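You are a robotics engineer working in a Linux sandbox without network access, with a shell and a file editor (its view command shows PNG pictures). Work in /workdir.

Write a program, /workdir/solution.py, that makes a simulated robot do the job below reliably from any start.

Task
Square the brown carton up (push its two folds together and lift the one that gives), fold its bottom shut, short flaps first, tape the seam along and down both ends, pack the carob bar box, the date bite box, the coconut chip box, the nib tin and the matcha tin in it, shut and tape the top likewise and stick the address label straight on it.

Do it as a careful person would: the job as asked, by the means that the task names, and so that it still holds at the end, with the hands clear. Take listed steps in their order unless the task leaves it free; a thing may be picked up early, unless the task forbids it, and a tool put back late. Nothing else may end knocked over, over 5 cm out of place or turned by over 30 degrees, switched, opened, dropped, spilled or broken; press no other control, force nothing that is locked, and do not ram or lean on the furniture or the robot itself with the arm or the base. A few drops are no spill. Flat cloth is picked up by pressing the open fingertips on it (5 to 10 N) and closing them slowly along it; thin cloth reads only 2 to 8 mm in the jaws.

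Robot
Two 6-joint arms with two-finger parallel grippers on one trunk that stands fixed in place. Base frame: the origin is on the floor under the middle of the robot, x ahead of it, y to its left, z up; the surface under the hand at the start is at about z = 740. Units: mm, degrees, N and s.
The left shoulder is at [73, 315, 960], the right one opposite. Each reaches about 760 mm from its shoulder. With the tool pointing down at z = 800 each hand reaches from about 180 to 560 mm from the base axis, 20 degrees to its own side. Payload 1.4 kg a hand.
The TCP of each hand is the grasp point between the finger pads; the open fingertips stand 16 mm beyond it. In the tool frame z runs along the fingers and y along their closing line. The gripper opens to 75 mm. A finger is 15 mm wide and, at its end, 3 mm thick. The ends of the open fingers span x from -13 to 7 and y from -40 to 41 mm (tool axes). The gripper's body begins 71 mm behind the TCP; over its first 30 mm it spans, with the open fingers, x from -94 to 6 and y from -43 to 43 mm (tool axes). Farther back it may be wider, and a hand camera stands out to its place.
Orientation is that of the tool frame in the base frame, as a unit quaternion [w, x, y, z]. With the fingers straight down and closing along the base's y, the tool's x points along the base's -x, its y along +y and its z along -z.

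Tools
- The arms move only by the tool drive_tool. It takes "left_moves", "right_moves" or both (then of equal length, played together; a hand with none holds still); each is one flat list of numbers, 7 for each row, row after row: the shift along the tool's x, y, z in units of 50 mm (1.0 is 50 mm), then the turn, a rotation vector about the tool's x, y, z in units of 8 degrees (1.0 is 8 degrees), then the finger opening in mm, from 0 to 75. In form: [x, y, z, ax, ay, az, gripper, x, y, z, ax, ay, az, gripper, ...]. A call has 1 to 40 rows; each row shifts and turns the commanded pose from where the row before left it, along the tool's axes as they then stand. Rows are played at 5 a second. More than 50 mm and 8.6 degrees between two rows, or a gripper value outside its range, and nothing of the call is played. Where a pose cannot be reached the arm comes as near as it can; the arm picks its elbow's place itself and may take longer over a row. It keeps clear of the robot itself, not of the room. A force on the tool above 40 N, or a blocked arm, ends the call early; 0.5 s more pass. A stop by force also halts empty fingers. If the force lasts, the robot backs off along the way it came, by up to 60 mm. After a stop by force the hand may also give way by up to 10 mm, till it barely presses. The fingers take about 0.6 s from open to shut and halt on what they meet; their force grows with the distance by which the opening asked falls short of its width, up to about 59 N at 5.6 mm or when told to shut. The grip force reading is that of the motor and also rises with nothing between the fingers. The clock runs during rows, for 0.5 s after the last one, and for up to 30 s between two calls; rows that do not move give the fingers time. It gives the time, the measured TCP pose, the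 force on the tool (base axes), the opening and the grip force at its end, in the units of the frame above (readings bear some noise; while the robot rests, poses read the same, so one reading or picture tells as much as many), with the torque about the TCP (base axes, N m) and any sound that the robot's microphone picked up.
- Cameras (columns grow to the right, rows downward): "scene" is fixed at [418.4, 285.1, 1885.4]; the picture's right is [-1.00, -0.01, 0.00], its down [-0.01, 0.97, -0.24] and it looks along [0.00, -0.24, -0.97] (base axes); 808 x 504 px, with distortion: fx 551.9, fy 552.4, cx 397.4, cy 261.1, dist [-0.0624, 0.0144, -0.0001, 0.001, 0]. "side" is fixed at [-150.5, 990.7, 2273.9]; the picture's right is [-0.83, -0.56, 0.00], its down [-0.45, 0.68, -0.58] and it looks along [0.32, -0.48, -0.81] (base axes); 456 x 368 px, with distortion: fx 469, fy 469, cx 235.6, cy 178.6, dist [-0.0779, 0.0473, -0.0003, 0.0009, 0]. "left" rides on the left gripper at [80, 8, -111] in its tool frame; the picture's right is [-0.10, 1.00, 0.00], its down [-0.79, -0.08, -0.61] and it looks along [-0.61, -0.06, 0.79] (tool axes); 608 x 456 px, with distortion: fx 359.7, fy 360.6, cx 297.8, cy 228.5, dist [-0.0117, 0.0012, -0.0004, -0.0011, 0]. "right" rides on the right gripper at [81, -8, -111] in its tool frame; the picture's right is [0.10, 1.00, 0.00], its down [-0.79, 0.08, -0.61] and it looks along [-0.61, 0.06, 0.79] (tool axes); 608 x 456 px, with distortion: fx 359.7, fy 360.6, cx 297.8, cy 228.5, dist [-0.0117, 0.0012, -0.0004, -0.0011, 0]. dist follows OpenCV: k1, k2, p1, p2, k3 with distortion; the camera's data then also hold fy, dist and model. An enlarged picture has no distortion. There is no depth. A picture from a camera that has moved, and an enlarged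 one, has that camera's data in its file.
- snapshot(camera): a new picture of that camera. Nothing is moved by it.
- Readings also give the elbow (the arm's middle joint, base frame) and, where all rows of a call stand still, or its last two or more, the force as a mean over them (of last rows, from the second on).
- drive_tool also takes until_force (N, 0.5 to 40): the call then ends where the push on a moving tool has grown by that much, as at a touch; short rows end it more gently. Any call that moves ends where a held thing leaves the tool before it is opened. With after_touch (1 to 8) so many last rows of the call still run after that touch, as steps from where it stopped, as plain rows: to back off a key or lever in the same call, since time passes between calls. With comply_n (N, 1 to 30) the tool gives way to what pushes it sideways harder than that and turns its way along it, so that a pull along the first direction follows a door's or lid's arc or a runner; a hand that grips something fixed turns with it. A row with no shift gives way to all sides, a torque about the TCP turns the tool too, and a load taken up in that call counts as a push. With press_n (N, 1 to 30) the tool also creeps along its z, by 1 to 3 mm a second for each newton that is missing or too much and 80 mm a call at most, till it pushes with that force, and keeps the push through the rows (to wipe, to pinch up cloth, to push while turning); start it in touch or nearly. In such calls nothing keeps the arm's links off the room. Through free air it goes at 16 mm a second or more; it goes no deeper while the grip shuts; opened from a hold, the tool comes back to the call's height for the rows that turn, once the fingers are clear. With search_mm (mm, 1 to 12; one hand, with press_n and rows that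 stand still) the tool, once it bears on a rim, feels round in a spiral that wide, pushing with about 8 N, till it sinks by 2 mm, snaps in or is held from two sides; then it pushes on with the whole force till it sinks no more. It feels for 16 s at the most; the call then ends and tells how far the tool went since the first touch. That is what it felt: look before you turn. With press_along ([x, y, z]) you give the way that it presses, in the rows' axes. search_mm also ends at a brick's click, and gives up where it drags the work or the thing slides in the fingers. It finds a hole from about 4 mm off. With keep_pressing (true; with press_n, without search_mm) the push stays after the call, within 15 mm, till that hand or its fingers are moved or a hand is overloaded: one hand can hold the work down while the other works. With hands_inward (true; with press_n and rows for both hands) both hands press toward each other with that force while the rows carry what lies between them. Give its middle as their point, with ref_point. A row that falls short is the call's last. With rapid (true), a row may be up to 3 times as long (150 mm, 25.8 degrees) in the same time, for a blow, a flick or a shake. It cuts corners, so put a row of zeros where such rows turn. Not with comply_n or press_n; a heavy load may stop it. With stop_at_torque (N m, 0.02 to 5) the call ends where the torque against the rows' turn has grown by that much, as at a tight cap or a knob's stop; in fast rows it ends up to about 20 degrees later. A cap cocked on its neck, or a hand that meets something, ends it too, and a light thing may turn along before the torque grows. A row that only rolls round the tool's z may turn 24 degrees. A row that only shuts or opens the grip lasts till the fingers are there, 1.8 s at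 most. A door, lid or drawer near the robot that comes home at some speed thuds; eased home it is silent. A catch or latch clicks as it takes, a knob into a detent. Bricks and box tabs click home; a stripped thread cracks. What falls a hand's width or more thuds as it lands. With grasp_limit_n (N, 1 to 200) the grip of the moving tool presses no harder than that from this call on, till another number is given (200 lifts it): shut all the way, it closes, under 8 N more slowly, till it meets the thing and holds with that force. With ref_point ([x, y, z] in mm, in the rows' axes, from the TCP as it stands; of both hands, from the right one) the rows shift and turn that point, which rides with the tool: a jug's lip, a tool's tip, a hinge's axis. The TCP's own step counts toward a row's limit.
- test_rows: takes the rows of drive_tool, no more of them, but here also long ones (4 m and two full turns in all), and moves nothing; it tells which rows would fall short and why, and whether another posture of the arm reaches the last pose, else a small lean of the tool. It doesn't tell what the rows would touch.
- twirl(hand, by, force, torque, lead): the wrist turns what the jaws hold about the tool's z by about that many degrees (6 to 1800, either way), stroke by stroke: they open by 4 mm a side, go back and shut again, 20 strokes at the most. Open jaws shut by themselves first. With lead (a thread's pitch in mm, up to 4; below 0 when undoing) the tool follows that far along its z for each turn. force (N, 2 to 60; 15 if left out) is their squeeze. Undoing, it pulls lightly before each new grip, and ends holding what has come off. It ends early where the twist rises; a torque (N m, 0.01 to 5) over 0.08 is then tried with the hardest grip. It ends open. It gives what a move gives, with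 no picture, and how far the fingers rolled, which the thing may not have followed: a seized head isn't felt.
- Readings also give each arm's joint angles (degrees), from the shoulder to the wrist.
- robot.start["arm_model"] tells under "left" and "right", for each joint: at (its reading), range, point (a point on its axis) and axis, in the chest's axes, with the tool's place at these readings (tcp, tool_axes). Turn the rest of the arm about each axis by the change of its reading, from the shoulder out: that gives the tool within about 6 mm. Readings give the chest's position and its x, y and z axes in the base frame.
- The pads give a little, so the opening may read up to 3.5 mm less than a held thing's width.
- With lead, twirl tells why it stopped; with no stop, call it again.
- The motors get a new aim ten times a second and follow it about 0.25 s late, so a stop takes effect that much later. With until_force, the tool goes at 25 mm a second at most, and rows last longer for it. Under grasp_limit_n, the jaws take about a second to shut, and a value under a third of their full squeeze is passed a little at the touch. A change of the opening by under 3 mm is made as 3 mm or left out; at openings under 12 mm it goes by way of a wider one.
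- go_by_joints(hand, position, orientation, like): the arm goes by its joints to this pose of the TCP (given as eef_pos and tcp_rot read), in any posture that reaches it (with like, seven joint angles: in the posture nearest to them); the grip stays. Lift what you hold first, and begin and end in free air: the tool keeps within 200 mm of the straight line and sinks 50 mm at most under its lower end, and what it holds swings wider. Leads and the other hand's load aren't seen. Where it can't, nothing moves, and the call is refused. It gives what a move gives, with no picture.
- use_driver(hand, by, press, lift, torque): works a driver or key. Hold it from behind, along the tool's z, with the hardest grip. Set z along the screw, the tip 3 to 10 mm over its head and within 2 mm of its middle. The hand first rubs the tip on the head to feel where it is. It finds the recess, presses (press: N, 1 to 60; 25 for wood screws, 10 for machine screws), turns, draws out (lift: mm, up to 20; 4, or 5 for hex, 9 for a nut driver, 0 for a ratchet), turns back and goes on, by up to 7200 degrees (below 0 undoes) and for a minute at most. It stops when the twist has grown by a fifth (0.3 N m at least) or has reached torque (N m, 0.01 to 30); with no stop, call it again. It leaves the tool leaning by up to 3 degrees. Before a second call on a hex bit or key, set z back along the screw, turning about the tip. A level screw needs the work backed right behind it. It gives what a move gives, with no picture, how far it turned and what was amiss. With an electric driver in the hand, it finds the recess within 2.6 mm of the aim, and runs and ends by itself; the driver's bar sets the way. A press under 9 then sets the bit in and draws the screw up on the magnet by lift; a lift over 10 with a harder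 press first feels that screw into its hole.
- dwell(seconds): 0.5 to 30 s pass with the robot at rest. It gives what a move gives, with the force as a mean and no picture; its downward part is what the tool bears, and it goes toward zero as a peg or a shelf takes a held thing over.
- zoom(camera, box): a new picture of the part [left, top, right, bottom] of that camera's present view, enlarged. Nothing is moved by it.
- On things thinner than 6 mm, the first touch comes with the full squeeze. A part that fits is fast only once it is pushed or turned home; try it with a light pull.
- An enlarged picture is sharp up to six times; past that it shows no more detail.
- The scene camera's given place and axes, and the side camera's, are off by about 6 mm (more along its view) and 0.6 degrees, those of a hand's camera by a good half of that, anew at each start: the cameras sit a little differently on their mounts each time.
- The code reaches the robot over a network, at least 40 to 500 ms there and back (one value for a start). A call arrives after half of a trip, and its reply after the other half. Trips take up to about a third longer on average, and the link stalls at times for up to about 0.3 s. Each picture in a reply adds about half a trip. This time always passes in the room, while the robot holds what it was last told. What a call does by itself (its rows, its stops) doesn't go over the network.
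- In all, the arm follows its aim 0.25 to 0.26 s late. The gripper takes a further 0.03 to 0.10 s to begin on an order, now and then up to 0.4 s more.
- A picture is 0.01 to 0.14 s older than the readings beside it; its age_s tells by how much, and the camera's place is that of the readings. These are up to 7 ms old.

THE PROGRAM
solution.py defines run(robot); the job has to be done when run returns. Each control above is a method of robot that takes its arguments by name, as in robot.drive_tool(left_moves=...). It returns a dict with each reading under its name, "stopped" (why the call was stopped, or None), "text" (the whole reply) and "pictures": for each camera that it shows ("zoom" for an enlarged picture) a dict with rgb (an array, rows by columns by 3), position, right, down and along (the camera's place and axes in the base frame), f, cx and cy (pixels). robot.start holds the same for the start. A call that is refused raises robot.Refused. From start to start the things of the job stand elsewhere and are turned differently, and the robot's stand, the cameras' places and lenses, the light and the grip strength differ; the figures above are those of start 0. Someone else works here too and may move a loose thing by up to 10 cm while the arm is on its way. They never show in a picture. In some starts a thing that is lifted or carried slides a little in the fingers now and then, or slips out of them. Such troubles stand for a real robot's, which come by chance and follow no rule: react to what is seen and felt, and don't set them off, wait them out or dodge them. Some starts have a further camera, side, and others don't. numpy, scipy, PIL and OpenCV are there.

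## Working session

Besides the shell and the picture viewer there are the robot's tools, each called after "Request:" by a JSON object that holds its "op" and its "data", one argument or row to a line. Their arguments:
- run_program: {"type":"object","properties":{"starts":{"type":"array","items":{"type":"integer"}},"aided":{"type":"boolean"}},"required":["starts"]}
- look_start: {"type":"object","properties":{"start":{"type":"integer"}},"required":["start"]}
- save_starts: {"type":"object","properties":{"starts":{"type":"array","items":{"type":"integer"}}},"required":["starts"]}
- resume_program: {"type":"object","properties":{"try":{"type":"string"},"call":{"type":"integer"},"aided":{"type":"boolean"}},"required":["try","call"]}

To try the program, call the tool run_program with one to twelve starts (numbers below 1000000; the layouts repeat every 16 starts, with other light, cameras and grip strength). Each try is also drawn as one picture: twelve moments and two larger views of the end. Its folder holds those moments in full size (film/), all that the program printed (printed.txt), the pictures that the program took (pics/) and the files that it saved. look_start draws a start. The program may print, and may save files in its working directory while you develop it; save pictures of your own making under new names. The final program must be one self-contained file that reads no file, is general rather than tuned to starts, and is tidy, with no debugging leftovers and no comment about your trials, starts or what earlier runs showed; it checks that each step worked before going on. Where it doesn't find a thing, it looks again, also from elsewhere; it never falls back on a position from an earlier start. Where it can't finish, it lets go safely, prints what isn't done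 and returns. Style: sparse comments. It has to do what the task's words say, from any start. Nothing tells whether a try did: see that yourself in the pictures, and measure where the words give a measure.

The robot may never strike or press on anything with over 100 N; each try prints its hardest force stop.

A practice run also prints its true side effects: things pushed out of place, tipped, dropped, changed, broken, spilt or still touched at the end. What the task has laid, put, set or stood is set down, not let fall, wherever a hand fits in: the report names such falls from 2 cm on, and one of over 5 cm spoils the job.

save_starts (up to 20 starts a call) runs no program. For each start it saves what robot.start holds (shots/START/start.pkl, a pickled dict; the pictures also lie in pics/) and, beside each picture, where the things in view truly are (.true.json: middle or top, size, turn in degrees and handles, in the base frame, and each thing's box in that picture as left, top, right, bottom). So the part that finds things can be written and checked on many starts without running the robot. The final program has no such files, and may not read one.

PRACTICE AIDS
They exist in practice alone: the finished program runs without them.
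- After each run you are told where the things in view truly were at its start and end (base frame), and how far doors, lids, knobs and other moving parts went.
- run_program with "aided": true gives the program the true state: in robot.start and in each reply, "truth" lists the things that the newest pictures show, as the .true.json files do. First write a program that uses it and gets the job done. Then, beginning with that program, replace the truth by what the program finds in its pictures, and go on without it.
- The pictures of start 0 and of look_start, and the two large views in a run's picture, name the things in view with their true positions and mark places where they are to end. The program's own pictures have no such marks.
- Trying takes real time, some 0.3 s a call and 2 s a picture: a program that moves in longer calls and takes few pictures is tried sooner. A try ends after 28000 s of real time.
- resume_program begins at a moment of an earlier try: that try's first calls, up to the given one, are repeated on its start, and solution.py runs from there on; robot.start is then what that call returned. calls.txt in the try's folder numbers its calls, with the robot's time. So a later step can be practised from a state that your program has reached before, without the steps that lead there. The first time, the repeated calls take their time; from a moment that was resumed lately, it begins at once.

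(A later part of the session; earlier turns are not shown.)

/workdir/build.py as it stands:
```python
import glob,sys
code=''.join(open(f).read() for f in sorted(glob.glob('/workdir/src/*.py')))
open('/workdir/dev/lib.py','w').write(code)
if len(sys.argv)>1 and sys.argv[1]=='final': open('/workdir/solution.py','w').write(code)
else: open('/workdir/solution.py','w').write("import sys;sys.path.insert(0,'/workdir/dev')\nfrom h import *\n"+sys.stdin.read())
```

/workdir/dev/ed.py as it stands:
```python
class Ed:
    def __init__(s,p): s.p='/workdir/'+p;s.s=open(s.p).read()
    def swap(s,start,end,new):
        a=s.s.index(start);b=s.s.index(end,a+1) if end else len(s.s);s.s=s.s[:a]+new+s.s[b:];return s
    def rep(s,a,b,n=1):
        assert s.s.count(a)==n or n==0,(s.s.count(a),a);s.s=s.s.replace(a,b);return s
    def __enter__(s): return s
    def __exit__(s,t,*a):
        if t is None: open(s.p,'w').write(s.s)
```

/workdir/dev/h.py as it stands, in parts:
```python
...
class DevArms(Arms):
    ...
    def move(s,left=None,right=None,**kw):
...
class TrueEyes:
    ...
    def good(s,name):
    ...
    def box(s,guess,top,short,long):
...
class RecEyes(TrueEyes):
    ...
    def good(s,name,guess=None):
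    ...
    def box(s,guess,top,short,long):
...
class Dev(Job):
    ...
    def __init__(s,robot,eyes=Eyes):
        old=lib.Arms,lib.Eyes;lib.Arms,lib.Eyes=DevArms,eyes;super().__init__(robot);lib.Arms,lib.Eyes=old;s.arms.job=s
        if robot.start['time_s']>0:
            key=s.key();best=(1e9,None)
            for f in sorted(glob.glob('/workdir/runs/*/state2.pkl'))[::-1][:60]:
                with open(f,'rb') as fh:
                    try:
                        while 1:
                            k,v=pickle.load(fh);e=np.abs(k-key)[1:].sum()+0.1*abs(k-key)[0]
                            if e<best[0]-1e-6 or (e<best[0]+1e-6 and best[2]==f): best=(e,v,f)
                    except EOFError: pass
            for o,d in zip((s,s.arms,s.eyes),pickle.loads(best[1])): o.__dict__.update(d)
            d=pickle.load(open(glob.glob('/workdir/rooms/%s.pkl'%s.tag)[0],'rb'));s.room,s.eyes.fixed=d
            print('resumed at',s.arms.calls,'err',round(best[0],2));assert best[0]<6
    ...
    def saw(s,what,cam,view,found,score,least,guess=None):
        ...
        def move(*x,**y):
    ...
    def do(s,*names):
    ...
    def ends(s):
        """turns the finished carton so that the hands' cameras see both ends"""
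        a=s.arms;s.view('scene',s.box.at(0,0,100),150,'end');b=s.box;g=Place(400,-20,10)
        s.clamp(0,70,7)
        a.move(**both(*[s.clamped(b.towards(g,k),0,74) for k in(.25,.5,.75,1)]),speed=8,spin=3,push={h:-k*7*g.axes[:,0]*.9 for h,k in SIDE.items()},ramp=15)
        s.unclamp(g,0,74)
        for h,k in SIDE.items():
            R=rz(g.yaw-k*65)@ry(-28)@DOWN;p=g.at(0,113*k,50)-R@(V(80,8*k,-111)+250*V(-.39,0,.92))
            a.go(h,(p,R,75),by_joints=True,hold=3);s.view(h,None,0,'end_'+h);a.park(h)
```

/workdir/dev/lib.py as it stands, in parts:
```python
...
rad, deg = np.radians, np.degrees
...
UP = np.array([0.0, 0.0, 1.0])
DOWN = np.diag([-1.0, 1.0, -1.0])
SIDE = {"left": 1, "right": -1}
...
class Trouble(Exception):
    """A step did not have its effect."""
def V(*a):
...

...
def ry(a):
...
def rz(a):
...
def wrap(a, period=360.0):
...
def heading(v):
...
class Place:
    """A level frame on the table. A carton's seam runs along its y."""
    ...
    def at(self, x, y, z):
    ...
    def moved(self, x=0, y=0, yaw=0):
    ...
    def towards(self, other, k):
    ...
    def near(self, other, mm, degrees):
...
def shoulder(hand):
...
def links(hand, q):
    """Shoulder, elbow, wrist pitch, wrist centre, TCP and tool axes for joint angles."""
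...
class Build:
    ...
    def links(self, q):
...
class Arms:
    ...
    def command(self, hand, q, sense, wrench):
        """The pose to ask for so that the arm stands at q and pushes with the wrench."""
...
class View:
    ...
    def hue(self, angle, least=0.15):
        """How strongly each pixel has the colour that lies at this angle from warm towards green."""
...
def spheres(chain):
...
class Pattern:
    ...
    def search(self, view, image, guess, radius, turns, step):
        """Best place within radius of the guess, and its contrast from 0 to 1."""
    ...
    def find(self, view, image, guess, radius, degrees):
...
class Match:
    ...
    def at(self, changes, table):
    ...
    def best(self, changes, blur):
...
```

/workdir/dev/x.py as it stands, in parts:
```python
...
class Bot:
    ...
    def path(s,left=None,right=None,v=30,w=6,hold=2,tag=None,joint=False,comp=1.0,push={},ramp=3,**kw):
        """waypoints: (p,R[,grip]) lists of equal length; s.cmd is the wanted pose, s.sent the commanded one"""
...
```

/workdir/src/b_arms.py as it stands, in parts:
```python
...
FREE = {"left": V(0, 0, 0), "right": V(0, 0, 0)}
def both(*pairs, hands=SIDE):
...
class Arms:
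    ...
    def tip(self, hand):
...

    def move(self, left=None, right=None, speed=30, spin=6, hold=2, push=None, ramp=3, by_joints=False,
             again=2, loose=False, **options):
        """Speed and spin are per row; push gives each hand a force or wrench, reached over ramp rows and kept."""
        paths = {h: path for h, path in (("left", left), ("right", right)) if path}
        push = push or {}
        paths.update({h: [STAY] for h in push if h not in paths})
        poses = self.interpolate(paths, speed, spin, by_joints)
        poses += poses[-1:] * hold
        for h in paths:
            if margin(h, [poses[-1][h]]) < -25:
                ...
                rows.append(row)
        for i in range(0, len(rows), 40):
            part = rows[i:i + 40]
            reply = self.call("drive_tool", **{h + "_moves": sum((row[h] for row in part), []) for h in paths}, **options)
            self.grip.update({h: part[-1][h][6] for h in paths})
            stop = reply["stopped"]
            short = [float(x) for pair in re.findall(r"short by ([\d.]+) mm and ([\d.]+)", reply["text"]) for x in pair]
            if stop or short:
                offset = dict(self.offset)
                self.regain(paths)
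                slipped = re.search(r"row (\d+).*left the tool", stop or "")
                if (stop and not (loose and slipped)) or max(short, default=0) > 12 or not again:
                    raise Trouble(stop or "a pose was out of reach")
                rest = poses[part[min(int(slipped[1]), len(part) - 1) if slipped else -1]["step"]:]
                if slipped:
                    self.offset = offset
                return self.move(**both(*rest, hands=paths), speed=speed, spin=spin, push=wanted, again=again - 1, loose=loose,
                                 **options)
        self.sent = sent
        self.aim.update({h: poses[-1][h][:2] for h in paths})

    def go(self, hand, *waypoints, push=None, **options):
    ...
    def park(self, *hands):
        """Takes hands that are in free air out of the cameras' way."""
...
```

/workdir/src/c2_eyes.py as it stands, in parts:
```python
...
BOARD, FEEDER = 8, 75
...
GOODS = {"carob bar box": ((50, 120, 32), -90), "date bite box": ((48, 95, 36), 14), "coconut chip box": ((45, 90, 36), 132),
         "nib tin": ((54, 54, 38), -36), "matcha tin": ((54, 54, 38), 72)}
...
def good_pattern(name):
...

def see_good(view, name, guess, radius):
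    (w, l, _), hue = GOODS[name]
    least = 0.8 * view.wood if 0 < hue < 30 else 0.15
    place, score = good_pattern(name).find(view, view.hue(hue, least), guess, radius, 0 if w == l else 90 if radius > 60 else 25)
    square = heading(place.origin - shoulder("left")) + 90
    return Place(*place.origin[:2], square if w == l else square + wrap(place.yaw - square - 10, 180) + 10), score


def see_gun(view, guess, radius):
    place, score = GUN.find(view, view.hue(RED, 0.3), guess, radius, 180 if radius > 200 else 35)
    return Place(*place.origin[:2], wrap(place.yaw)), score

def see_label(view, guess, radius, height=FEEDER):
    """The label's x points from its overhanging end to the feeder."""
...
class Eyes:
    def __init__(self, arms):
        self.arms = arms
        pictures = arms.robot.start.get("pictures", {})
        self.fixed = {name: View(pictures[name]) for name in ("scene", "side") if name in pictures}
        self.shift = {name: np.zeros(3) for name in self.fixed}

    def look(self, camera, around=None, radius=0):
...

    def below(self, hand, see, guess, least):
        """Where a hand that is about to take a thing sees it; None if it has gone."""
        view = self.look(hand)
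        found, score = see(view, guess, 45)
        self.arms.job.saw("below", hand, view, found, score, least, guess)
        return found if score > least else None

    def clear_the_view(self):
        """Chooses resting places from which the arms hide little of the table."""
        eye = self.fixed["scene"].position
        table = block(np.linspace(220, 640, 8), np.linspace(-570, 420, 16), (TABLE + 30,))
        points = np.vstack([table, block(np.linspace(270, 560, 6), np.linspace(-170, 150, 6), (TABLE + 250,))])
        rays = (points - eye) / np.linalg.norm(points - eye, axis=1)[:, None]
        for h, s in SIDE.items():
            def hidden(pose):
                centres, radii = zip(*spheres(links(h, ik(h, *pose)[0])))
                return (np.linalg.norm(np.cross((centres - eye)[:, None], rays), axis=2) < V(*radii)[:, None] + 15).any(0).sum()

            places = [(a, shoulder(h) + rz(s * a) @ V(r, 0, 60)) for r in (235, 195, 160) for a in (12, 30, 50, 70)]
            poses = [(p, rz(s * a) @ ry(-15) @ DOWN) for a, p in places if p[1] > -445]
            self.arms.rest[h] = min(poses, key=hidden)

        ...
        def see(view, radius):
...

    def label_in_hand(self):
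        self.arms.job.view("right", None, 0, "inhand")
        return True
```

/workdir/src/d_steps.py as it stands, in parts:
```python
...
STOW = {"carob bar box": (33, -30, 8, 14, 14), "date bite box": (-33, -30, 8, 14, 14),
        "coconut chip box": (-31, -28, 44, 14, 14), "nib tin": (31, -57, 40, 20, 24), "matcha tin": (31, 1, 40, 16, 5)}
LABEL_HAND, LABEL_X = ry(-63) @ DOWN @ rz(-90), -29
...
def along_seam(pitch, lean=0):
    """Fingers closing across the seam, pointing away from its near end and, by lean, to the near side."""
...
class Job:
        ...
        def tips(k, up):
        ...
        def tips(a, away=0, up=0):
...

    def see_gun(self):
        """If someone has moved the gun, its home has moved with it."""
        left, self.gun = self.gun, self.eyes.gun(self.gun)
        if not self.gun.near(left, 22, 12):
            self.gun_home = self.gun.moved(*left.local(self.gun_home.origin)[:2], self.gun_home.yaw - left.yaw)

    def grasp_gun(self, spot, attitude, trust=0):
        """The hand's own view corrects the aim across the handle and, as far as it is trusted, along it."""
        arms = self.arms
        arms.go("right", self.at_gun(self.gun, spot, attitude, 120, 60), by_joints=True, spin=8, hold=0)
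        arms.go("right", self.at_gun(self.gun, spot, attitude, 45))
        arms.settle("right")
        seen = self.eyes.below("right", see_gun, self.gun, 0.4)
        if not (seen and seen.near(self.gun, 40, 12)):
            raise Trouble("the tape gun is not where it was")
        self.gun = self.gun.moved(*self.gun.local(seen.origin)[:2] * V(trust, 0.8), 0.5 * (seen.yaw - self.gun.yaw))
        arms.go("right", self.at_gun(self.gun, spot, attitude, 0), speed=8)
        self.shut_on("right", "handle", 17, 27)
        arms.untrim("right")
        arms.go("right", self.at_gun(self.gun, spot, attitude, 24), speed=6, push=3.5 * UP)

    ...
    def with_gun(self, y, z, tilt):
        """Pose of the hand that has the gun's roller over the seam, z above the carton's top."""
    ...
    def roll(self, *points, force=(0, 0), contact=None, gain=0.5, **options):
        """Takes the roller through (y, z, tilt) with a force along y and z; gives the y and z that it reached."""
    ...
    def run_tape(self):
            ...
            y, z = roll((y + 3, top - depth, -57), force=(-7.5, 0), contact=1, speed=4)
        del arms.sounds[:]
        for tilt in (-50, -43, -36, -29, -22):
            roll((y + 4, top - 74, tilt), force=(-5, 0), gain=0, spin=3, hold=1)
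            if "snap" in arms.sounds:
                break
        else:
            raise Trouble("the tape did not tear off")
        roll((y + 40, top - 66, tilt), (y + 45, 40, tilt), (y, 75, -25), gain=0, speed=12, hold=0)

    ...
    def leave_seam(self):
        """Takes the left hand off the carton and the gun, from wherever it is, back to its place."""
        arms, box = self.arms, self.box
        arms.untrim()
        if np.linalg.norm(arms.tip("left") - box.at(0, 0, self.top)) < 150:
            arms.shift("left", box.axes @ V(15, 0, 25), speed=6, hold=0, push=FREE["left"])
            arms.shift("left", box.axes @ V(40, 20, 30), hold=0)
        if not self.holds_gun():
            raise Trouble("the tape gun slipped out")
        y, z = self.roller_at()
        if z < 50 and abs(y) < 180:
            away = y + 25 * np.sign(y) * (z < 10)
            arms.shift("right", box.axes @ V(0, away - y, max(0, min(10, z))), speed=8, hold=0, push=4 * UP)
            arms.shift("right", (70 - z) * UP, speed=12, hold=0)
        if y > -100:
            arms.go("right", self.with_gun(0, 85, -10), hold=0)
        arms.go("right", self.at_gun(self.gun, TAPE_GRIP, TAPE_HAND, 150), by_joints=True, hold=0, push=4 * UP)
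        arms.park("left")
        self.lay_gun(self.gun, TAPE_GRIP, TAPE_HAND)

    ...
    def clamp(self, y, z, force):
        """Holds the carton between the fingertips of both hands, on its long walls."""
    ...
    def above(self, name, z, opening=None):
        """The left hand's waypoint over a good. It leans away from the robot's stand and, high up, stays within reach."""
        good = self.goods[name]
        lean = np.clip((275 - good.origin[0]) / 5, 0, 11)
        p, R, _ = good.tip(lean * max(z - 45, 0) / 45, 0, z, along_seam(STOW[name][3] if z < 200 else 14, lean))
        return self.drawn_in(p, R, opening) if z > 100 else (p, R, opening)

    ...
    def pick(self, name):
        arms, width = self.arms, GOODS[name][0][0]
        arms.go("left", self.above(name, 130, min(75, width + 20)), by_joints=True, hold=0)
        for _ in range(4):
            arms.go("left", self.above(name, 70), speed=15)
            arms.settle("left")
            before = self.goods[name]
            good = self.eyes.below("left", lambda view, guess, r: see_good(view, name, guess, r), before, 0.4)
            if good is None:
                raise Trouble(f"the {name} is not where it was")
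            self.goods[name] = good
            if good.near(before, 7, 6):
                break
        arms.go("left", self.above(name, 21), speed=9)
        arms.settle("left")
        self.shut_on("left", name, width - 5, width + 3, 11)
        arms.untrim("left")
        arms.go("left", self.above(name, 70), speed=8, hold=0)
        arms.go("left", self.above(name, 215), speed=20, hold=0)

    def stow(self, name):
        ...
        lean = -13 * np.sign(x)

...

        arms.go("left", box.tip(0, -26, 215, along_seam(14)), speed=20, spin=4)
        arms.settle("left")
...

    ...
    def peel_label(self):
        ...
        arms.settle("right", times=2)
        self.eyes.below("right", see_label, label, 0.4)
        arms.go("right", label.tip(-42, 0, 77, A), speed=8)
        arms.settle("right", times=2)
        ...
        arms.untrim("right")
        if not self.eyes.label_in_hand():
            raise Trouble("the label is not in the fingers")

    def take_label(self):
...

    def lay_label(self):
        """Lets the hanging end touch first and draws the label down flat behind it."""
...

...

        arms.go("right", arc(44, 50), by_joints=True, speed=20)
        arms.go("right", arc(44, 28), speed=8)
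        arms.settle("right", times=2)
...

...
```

View /workdir/pics/m.png

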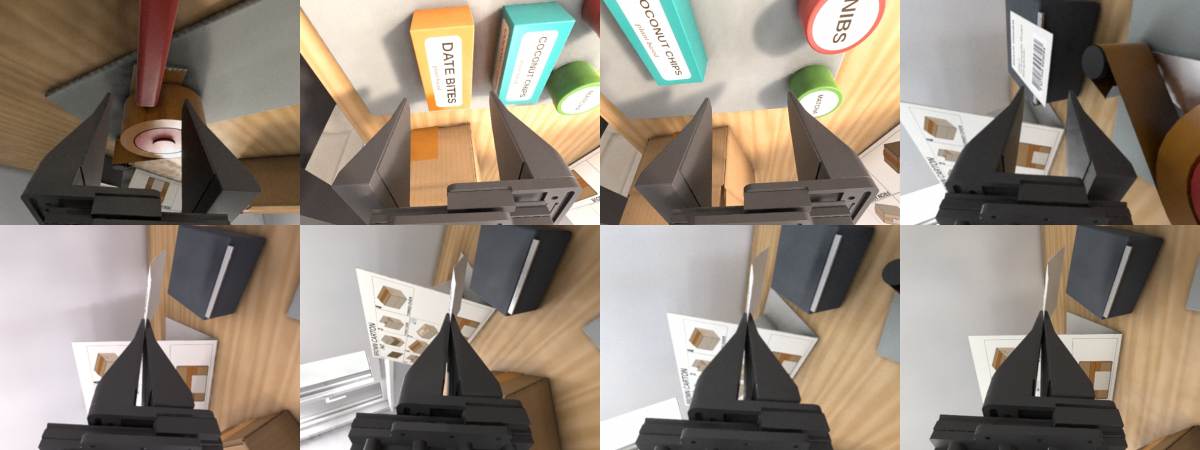

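```bash
cd /workdir/dev; python - <<'E'
from d import *
class A(Arms):
    def __init__(s): s.offset={h:np.zeros(6) for h in SIDE}
a=A();j=Job.__new__(Job);j.top=179
def gap(box,y,z,tilt,L,hold,br):
    j.box=box;p,R,_=j.with_gun(y,z,tilt);pl,Rl,_=box.tip(*L[:2],177,along_seam(*L[2:]))
    cr=a.command('right',ik('right',p,R)[0],0,np.r_[box.axes@V(0,-5,0)+4*UP,0,0,0]);cl=a.command('left',ik('left',pl,Rl)[0],0,np.r_[-hold*UP+br*box.axes[:,1],0,0,0])
    S=[spheres(links(h,ik(h,*c)[0])) for h,c in(('left',cl),('right',cr))]
    d,i,k=min((np.linalg.norm(u[0]-v[0])-u[1]-v[1],i,k) for i,u in enumerate(S[0]) for k,v in enumerate(S[1]))
    return f'{d:.0f}({i},{k})',round(ik('left',pl,Rl)[1])
b=Place(461,-21,60)
for L,hold,br in(((57,15,20,22),21,5),((57,15,20,22),12,5),((57,15,20,22),21,0),((57,-10,20,22),21,5),((57,15,20,30),21,5),((57,15,12,22),21,5),((63,0,20,22),16,3)):
    print(L,hold,br,*[gap(b,*g,L,hold,br)[0] for g in((-5,15,-10),(20,15,-22),(45,15,-35),(75,15,-50),(120,-60,-57),(120,-60,-43),(120,-60,-36),(120,-60,-29))],'reach',gap(b,0,0,0,L,hold,br)[1])
E
grep -h -E "roll 1[0-9]+,-[0-9]+,-[2-5][0-9] -5.*snap" ../runs/123_*/log.txt | awk '{print $3}' | tr '\n' ' '; grep -c -E "roll -1[0-9]+,-[0-9]+,10 .*snap" ../runs/123_*/log.txt | tr '\n' ' '
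```

```text
(57, 15, 20, 22) 21 5 166(15,31) 148(13,31) 128(11,31) 107(9,31) 105(5,31) 108(9,31) 108(10,31) 109(10,31) reach 25
(57, 15, 20, 22) 12 5 154(15,31) 140(14,31) 123(12,31) 108(9,31) 109(5,31) 112(9,31) 110(10,31) 111(10,31) reach 25
(57, 15, 20, 22) 21 0 164(15,31) 147(13,31) 127(11,31) 107(9,31) 106(5,31) 109(9,31) 109(9,31) 110(10,31) reach 25
(57, -10, 20, 22) 21 5 165(15,31) 151(13,31) 132(11,31) 110(7,31) 98(5,31) 102(7,31) 104(9,31) 108(9,31) reach 10
(57, 15, 20, 30) 21 5 191(15,31) 169(13,31) 145(11,31) 120(9,31) 112(5,31) 119(6,31) 120(9,31) 124(10,31) reach 26
(57, 15, 12, 22) 21 5 162(15,31) 152(13,31) 137(11,31) 114(7,31) 95(5,31) 101(7,31) 105(7,31) 110(9,31) reach 2
(63, 0, 20, 22) 16 3 162(15,31) 148(13,31) 130(11,31) 110(9,31) 104(5,31) 109(7,31) 109(9,31) 112(10,31) reach 16
128,-65,-36 131,-62,-36 122,-61,-36 118,-61,-36 119,-61,-36 117,-61,-36 121,-64,-36 125,-61,-36 123,-60,-36 123,-60,-36 120,-61,-43 116,-62,-36 117,-63,-36 ../runs/123_start10/log.txt:4 ../runs/123_start4/log.txt:0 ../runs/123_start5/log.txt:4 ../runs/123_start6/log.txt:4 ../runs/123_start7/log.txt:5 ../runs/123_start8/log.txt:4 
```

```bash
cd /workdir/dev; python - <<'E'
from ed import Ed
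with Ed('src/c2_eyes.py') as e:
    e.swap("def see_good(","def see_gun(",'''def see_good(view, name, guess, radius):
    """Of the two ways round, the one is given that suits the left hand's wrist."""
    (w, l, _), hue = GOODS[name]
    least = 0.8 * view.wood if 0 < hue < 30 else 0.15
    place, score = good_pattern(name).find(view, view.hue(hue, least), guess, radius, 0 if w == l else 90 if radius > 60 else 25)
    square = heading(place.origin - shoulder("left")) + 90
    yaw = square if w == l else square + wrap(place.yaw - square + 12, 180) - 12 if radius > 60 else place.yaw
    return Place(*place.origin[:2], yaw), score


''')
    e.swap("    def below(self, hand","    def clear_the_view",'''    def below(self, hand, see, guess, least):
        """Where a hand that is about to take a thing sees it. Missed twice in one place, it is only hard to see from there."""
        view = self.look(hand)
        found, score = see(view, guess, 45)
        self.arms.job.saw("below", hand, view, found, score, least, guess)
        if score > least:
            return found
        missed, self.missed = self.missed, guess
        if missed and missed.near(guess, 15, 360):
            return guess
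        raise Trouble("it is not where it was")

''')
    e.rep('''        self.shift = {name: np.zeros(3) for name in self.fixed}
''','''        self.shift, self.missed = {name: np.zeros(3) for name in self.fixed}, None
''')
    e.swap("    def label_in_hand(self):",None,'''    def label_gone(self, place):
        view = self.look("scene", place.at(0, 0, FEEDER), 110)
        found, score = see_label(view, place, 20)
        self.arms.job.saw("address label", "scene", view, found, score, 0.5)
        return score < 0.5
''')
with Ed('src/b_arms.py') as e:
    e.rep('''                if (stop and not (loose and slipped)) or max(short, default=0) > 12 or not again:
                    raise Trouble(stop or "a pose was out of reach")
                rest = poses[part[min(int(slipped[1]), len(part) - 1) if slipped else -1]["step"]:]
                if slipped:
                    self.offset = offset
                return self.move(**both(*rest, hands=paths), speed=speed, spin=spin, push=wanted, again=again - 1, loose=loose,
                                 **options)
''','''                if stop or max(short) > 22:
                    raise Trouble(stop or "a pose was out of reach")
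                if again:
                    rest = both(*poses[part[-1]["step"]:], hands=paths)
                    self.move(**rest, speed=speed, spin=spin, push=wanted, again=False, **options)
                return
''')
    e.rep('''                offset = dict(self.offset)
''','')
    e.rep('''                slipped = re.search(r"row (\\d+).*left the tool", stop or "")
''','')
    e.rep('''by_joints=False,
             again=2, loose=False, **options):''','''by_joints=False, again=True, **options):''')
with Ed('src/d_steps.py') as e:
    assert 'loose=' not in e.s
    e.rep('''            if good is None:
                raise Trouble(f"the {name} is not where it was")
''','')
    e.rep("before, 0.4)","before, 0.3)")
    e.rep("see_gun, self.gun, 0.4)","see_gun, self.gun, 0.25)")
    e.rep("if not (seen and seen.near(self.gun, 40, 12)):","if not seen.near(self.gun, 40, 12):")
    e.rep('''        self.eyes.below("right", see_label, label, 0.4)
''','''        if not self.eyes.below("right", see_label, label, 0.2).near(label, 30, 20):
            raise Trouble("the label is not where it was")
''')
    e.rep('''        if not self.eyes.label_in_hand():
            raise Trouble("the label is not in the fingers")
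''','''        arms.go("right", self.with_label(44, 50), by_joints=True, speed=20)
        if not self.eyes.label_gone(label):
            raise Trouble("the label stayed on the feeder")
''')
    e.swap("    def lay_label(self):","        arms.go(\"right\", arc(44, 28)",'''    def with_label(self, angle, up):
        """Waypoint of the hand that holds the label by one end, at this angle above its other end on the carton."""
        return self.box.tip(LABEL_X, -57 + 98 * np.cos(rad(angle)), self.top + 98 * np.sin(rad(angle)) + up, rz(-90) @ LABEL_HAND)

    def lay_label(self):
        """Lets the hanging end touch first and draws the label down flat behind it."""
        arms, arc, place, A = self.arms, self.with_label, self.box.moved(x=LABEL_X), rz(-90) @ LABEL_HAND
''')
    e.rep("width - 5, width + 3, 11)","width - 5, width + 6, 11)")
    e.rep("np.clip((275 - good.origin[0]) / 5, 0, 11)","np.clip((280 - good.origin[0]) / 4.5, 0, 15) * np.cos(rad(good.yaw))")
    e.rep("good.tip(lean * max(z - 45, 0) / 45, 0, z, along_seam(STOW[name][3] if z < 200 else 14, lean))","good.tip(lean * max(z - 45, 0) / 60, 0, z, along_seam(STOW[name][3], lean) if z < 200 else along_seam(14))")
    e.rep('''box.tip(0, -26, 215, along_seam(14)), speed=20, spin=4)''','''box.tip(0, -26, 215, along_seam(14)), by_joints=True, speed=20, spin=4)''')
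    e.rep("roll((y + 40, top - 66, tilt), (y + 45, 40, tilt), (y, 75, -25), gain=0, speed=12, hold=0)","roll((y + 30, top - 66, tilt), (y + 30, top - 40, -25), gain=0, speed=12, hold=0)")
    e.rep("away = y + 25 * np.sign(y) * (z < 10)","away = np.sign(y) * max(abs(y), 150) if z < 10 else y")
with Ed('dev/h.py') as e:
    e.swap("        s.clamp(0,70,7)","        for h,k in SIDE.items():\n            R=rz(g.yaw",'''        def tips(k,up):
            f=b.towards(g,k);o={}
            for h,n in SIDE.items():
                p=f.at(25*n,80*n,106+up);R=rz(heading(p-shoulder(h)))@ry(-28)@DOWN;o[h]=(p-16*R[:,2],R,0)
            return o
        a.move(**both(tips(0,70)),by_joints=True);a.move(**both(tips(0,0)),speed=8);P={h:-8*UP for h in SIDE};a.move(push=P)
        a.move(**both(*[tips(k,0) for k in np.linspace(0,1.25,9)]),speed=7,push=P,hold=3);a.move(push=FREE);a.move(**both(tips(1.25,70)));a.park()
''')
    e.rep("            for o,d in zip((s,s.arms,s.eyes),pickle.loads(best[1])): o.__dict__.update(d)","            for o,d in zip((s,s.arms,s.eyes),pickle.loads(best[1])): o.__dict__.update(d)")
E
cd ..; python build.py <<'E'
def run(robot):
    j=Dev(robot);j.quiet='all';j.do('ends')
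E
python -c "import sys;sys.path.insert(0,'dev');import h"; sed -n '638,641p' runs/123_start6/calls.txt
```

```text
638 1425.3 s zoom
639 1425.9 s zoom
640 1426.7 s snapshot
641 1427.1 s zoom
```

Request:
{"op": "resume_program", "data": {
  "try": "123_start6",
  "call": 639
}}

```text
start 6: the program ran to its end; ended at 1473 s after 19 calls; force stops 0; side effects: none; picture: runs/124_start6/film.png
truly, at the start (base frame, mm): brown carton middle [360.0, 95.0, 742.0], turned -108.0 degrees; carob bar box middle [279.0, 341.0, 764.0], turned -89.0 degrees; brown carton inside top [318.0, 109.0, 818.0], turned -108.0 degrees; date bite box middle [359.0, 342.0, 766.0], turned -89.0 degrees; coconut chip box middle [434.0, 343.0, 766.0], turned -89.0 degrees; nib tin middle [505.0, 389.0, 767.0], turned -89.0 degrees; matcha tin middle [506.0, 299.0, 767.0], turned -89.0 degrees; address label middle [659.0, -270.0, 815.0], turned -70.0 degrees; brown carton back bottom flap middle [229.0, -19.0, 751.0], turned to 0.0 degrees (shut 90.0, open 0.0); brown carton back wall middle [313.0, -47.0, 751.0], turned to 178.0 degrees (shut 90.0, open 0.0); snack board middle [389.0, 343.0, 744.0], turned -89.0 degrees; brown carton back top flap middle [397.0, -75.0, 751.0], turned to 0.0 degrees (shut 90.0, open 0.0); brown carton front bottom flap middle [276.0, 123.0, 742.0], turned to 0.0 degrees (shut 90.0, open 0.0); brown carton left bottom flap middle [291.0, 155.0, 748.0], turned to 0.0 degrees (shut 90.0, open 0.0); brown carton left wall middle [371.0, 128.0, 748.0], turned to 2.0 degrees (shut 90.0, open 0.0); brown carton front top flap middle [445.0, 67.0, 742.0], turned to 0.0 degrees (shut 90.0, open 0.0)
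truly, at the end (base frame, mm): brown carton middle [410.0, -87.0, 792.0], turned 141.0 degrees; carob bar box middle [500.0, -18.0, 763.0], turned 142.0 degrees; brown carton inside top [459.0, -28.0, 748.0], turned 141.0 degrees; date bite box middle [454.0, -72.0, 764.0], turned 141.0 degrees; coconut chip box middle [456.0, -71.0, 800.0], turned 144.0 degrees; nib tin middle [531.0, -33.0, 800.0], turned -151.0 degrees; matcha tin middle [470.0, 7.0, 796.0], turned -124.0 degrees; address label middle [443.0, -48.0, 845.0], turned -128.0 degrees; snack board middle [389.0, 342.0, 744.0], turned -89.0 degrees; red tape gun middle [386.0, -353.0, 777.0], turned 8.0 degrees; tape gun board middle [385.0, -344.0, 744.0], turned -91.0 degrees; brown carton right wall middle [370.0, 45.0, 792.0], turned to 87.4 degrees (shut 90.0, open 0.0); brown carton right top flap middle [401.0, 22.0, 839.0], turned to 89.9 degrees (shut 90.0, open 0.0); brown carton back top flap middle [479.0, 6.0, 843.0], turned to 90.2 degrees (shut 90.0, open 0.0); brown carton right bottom flap middle [401.0, 22.0, 745.0], turned to 89.7 degrees (shut 90.0, open 0.0); brown carton back wall middle [503.0, 35.0, 792.0], turned to 92.6 degrees (shut 90.0, open 0.0)
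truly, parts that move: brown carton back bottom flap turns from 90 (shut) to 0 (open) degrees: 0 at the start, -31.1 to 90.3 on the way, 90 at the end; brown carton back wall turns from 90 (shut) to 0 (open) degrees: 178 at the start, 45 to 178 on the way, 92.6 at the end; brown carton back top flap turns from 90 (shut) to 0 (open) degrees: 0 at the start, -2.4 to 90.3 on the way, 90.2 at the end; brown carton front bottom flap turns from 90 (shut) to 0 (open) degrees: 0 at the start, -12.3 to 90.3 on the way, 90 at the end; brown carton left bottom flap turns from 90 (shut) to 0 (open) degrees: 0 at the start, 0 to 96.7 on the way, 89.7 at the end; brown carton left wall turns from 90 (shut) to 0 (open) degrees: 2 at the start, 2 to 135 on the way, 87.4 at the end; brown carton front top flap turns from 90 (shut) to 0 (open) degrees: 0 at the start, -0.3 to 90.3 on the way, 90.2 at the end; brown carton left top flap turns from 90 (shut) to 0 (open) degrees: 0 at the start, -7.5 to 103.9 on the way, 89.9 at the end
resumed at 641 err 0.79
```

```bash
cd /workdir; python mont.py 3 420 end end_left end_right
```

```text
/workdir/runs/124_start6 (1260, 315)
```

View /workdir/pics/m.png

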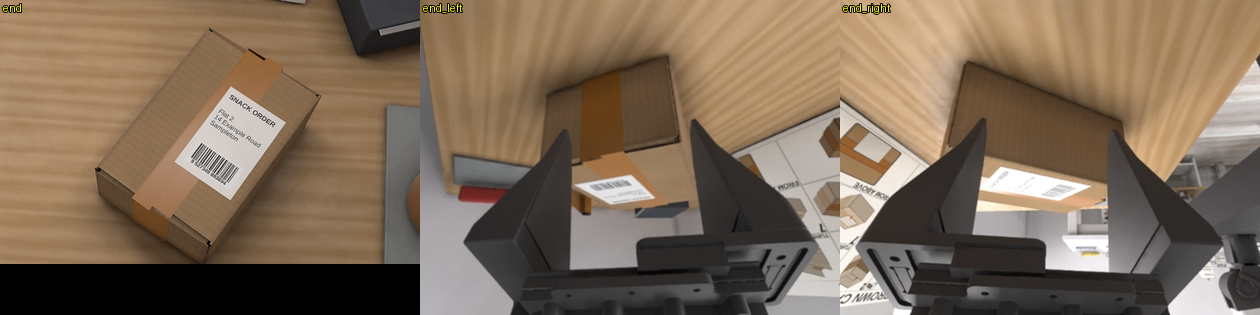

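```bash
cd /workdir/dev; python - <<'E'
from ed import Ed
with Ed('dev/h.py') as e:
    e.swap("        def tips(k,up):\n            f=b.towards","        for h,k in SIDE.items():\n            R=rz(g.yaw",'''        c=b.at(0,-55,0);R=rz(-50)@ry(-12)@DOWN
        def w(t,z): return c+rz(b.yaw-t)@V(-88,145,z)-16*R[:,2],R,0
        a.go('left',w(-10,170),by_joints=True);a.go('left',w(-10,45),speed=12);a.go('left',*[w(t,45) for t in range(0,56,5)],speed=8)
        a.go('left',w(45,45),w(45,170),speed=12);a.park();g=Place(*(c+rz(b.yaw-52)@V(0,55,0))[:2],b.yaw-52)
''')
E
```

```text
(no output)
```

Request:
{"op": "resume_program", "data": {
  "try": "123_start6",
  "call": 639
}}

```text
start 6: the program ran to its end; ended at 1471 s after 17 calls; force stops 0; side effects: none; picture: runs/125_start6/film.png
truly, at the start (base frame, mm): brown carton middle [360.0, 95.0, 742.0], turned -108.0 degrees; carob bar box middle [279.0, 341.0, 764.0], turned -89.0 degrees; brown carton inside top [318.0, 109.0, 818.0], turned -108.0 degrees; date bite box middle [359.0, 342.0, 766.0], turned -89.0 degrees; coconut chip box middle [434.0, 343.0, 766.0], turned -89.0 degrees; nib tin middle [505.0, 389.0, 767.0], turned -89.0 degrees; matcha tin middle [506.0, 299.0, 767.0], turned -89.0 degrees; address label middle [659.0, -270.0, 815.0], turned -70.0 degrees; brown carton back bottom flap middle [229.0, -19.0, 751.0], turned to 0.0 degrees (shut 90.0, open 0.0); brown carton back wall middle [313.0, -47.0, 751.0], turned to 178.0 degrees (shut 90.0, open 0.0); snack board middle [389.0, 343.0, 744.0], turned -89.0 degrees; brown carton back top flap middle [397.0, -75.0, 751.0], turned to 0.0 degrees (shut 90.0, open 0.0); brown carton front bottom flap middle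 [276.0, 123.0, 742.0], turned to 0.0 degrees (shut 90.0, open 0.0); brown carton left bottom flap middle [291.0, 155.0, 748.0], turned to 0.0 degrees (shut 90.0, open 0.0); brown carton left wall middle [371.0, 128.0, 748.0], turned to 2.0 degrees (shut 90.0, open 0.0); brown carton front top flap middle [445.0, 67.0, 742.0], turned to 0.0 degrees (shut 90.0, open 0.0)
truly, at the end (base frame, mm): brown carton middle [447.0, 0.0, 792.0], turned 101.0 degrees; brown carton inside top [522.0, 15.0, 748.0], turned 101.0 degrees; coconut chip box middle [492.0, -16.0, 800.0], turned 104.0 degrees; address label middle [497.0, 10.0, 845.0], turned -168.0 degrees; snack board middle [389.0, 342.0, 744.0], turned -89.0 degrees; red tape gun middle [386.0, -353.0, 777.0], turned 8.0 degrees; tape gun board middle [385.0, -344.0, 744.0], turned -91.0 degrees; brown carton right wall middle [500.0, 128.0, 792.0], turned to 87.4 degrees (shut 90.0, open 0.0); brown carton right top flap middle [509.0, 91.0, 839.0], turned to 89.9 degrees (shut 90.0, open 0.0); brown carton front top flap middle [485.0, 8.0, 843.0], turned to 90.2 degrees (shut 90.0, open 0.0); brown carton right bottom flap middle [509.0, 91.0, 745.0], turned to 89.7 degrees (shut 90.0, open 0.0); brown carton back top flap middle [559.0, 29.0, 843.0], turned to 90.2 degrees (shut 90.0, open 0.0)
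truly, parts that move: brown carton back bottom flap turns from 90 (shut) to 0 (open) degrees: 0 at the start, 0 to 0 on the way, 0 at the end; brown carton back wall turns from 90 (shut) to 0 (open) degrees: 178 at the start, 92.6 to 178 on the way, 92.6 at the end; brown carton back top flap turns from 90 (shut) to 0 (open) degrees: 0 at the start, 0 to 90.2 on the way, 90.2 at the end; brown carton front bottom flap turns from 90 (shut) to 0 (open) degrees: 0 at the start, 0 to 0 on the way, 0 at the end; brown carton left bottom flap turns from 90 (shut) to 0 (open) degrees: 0 at the start, 0 to 89.7 on the way, 89.7 at the end; brown carton left wall turns from 90 (shut) to 0 (open) degrees: 2 at the start, 2 to 87.4 on the way, 87.4 at the end; brown carton front top flap turns from 90 (shut) to 0 (open) degrees: 0 at the start, 0 to 90.3 on the way, 90.2 at the end; brown carton right top flap turns from 90 (shut) to 0 (open) degrees: 89.9 at the start, 89.9 to 89.9 on the way, 89.9 at the end
resumed at 643 err 0.0
```

```bash
cd /workdir; python mont.py 2 600 end_left end_right
```

```text
/workdir/runs/125_start6 (1200, 450)
```

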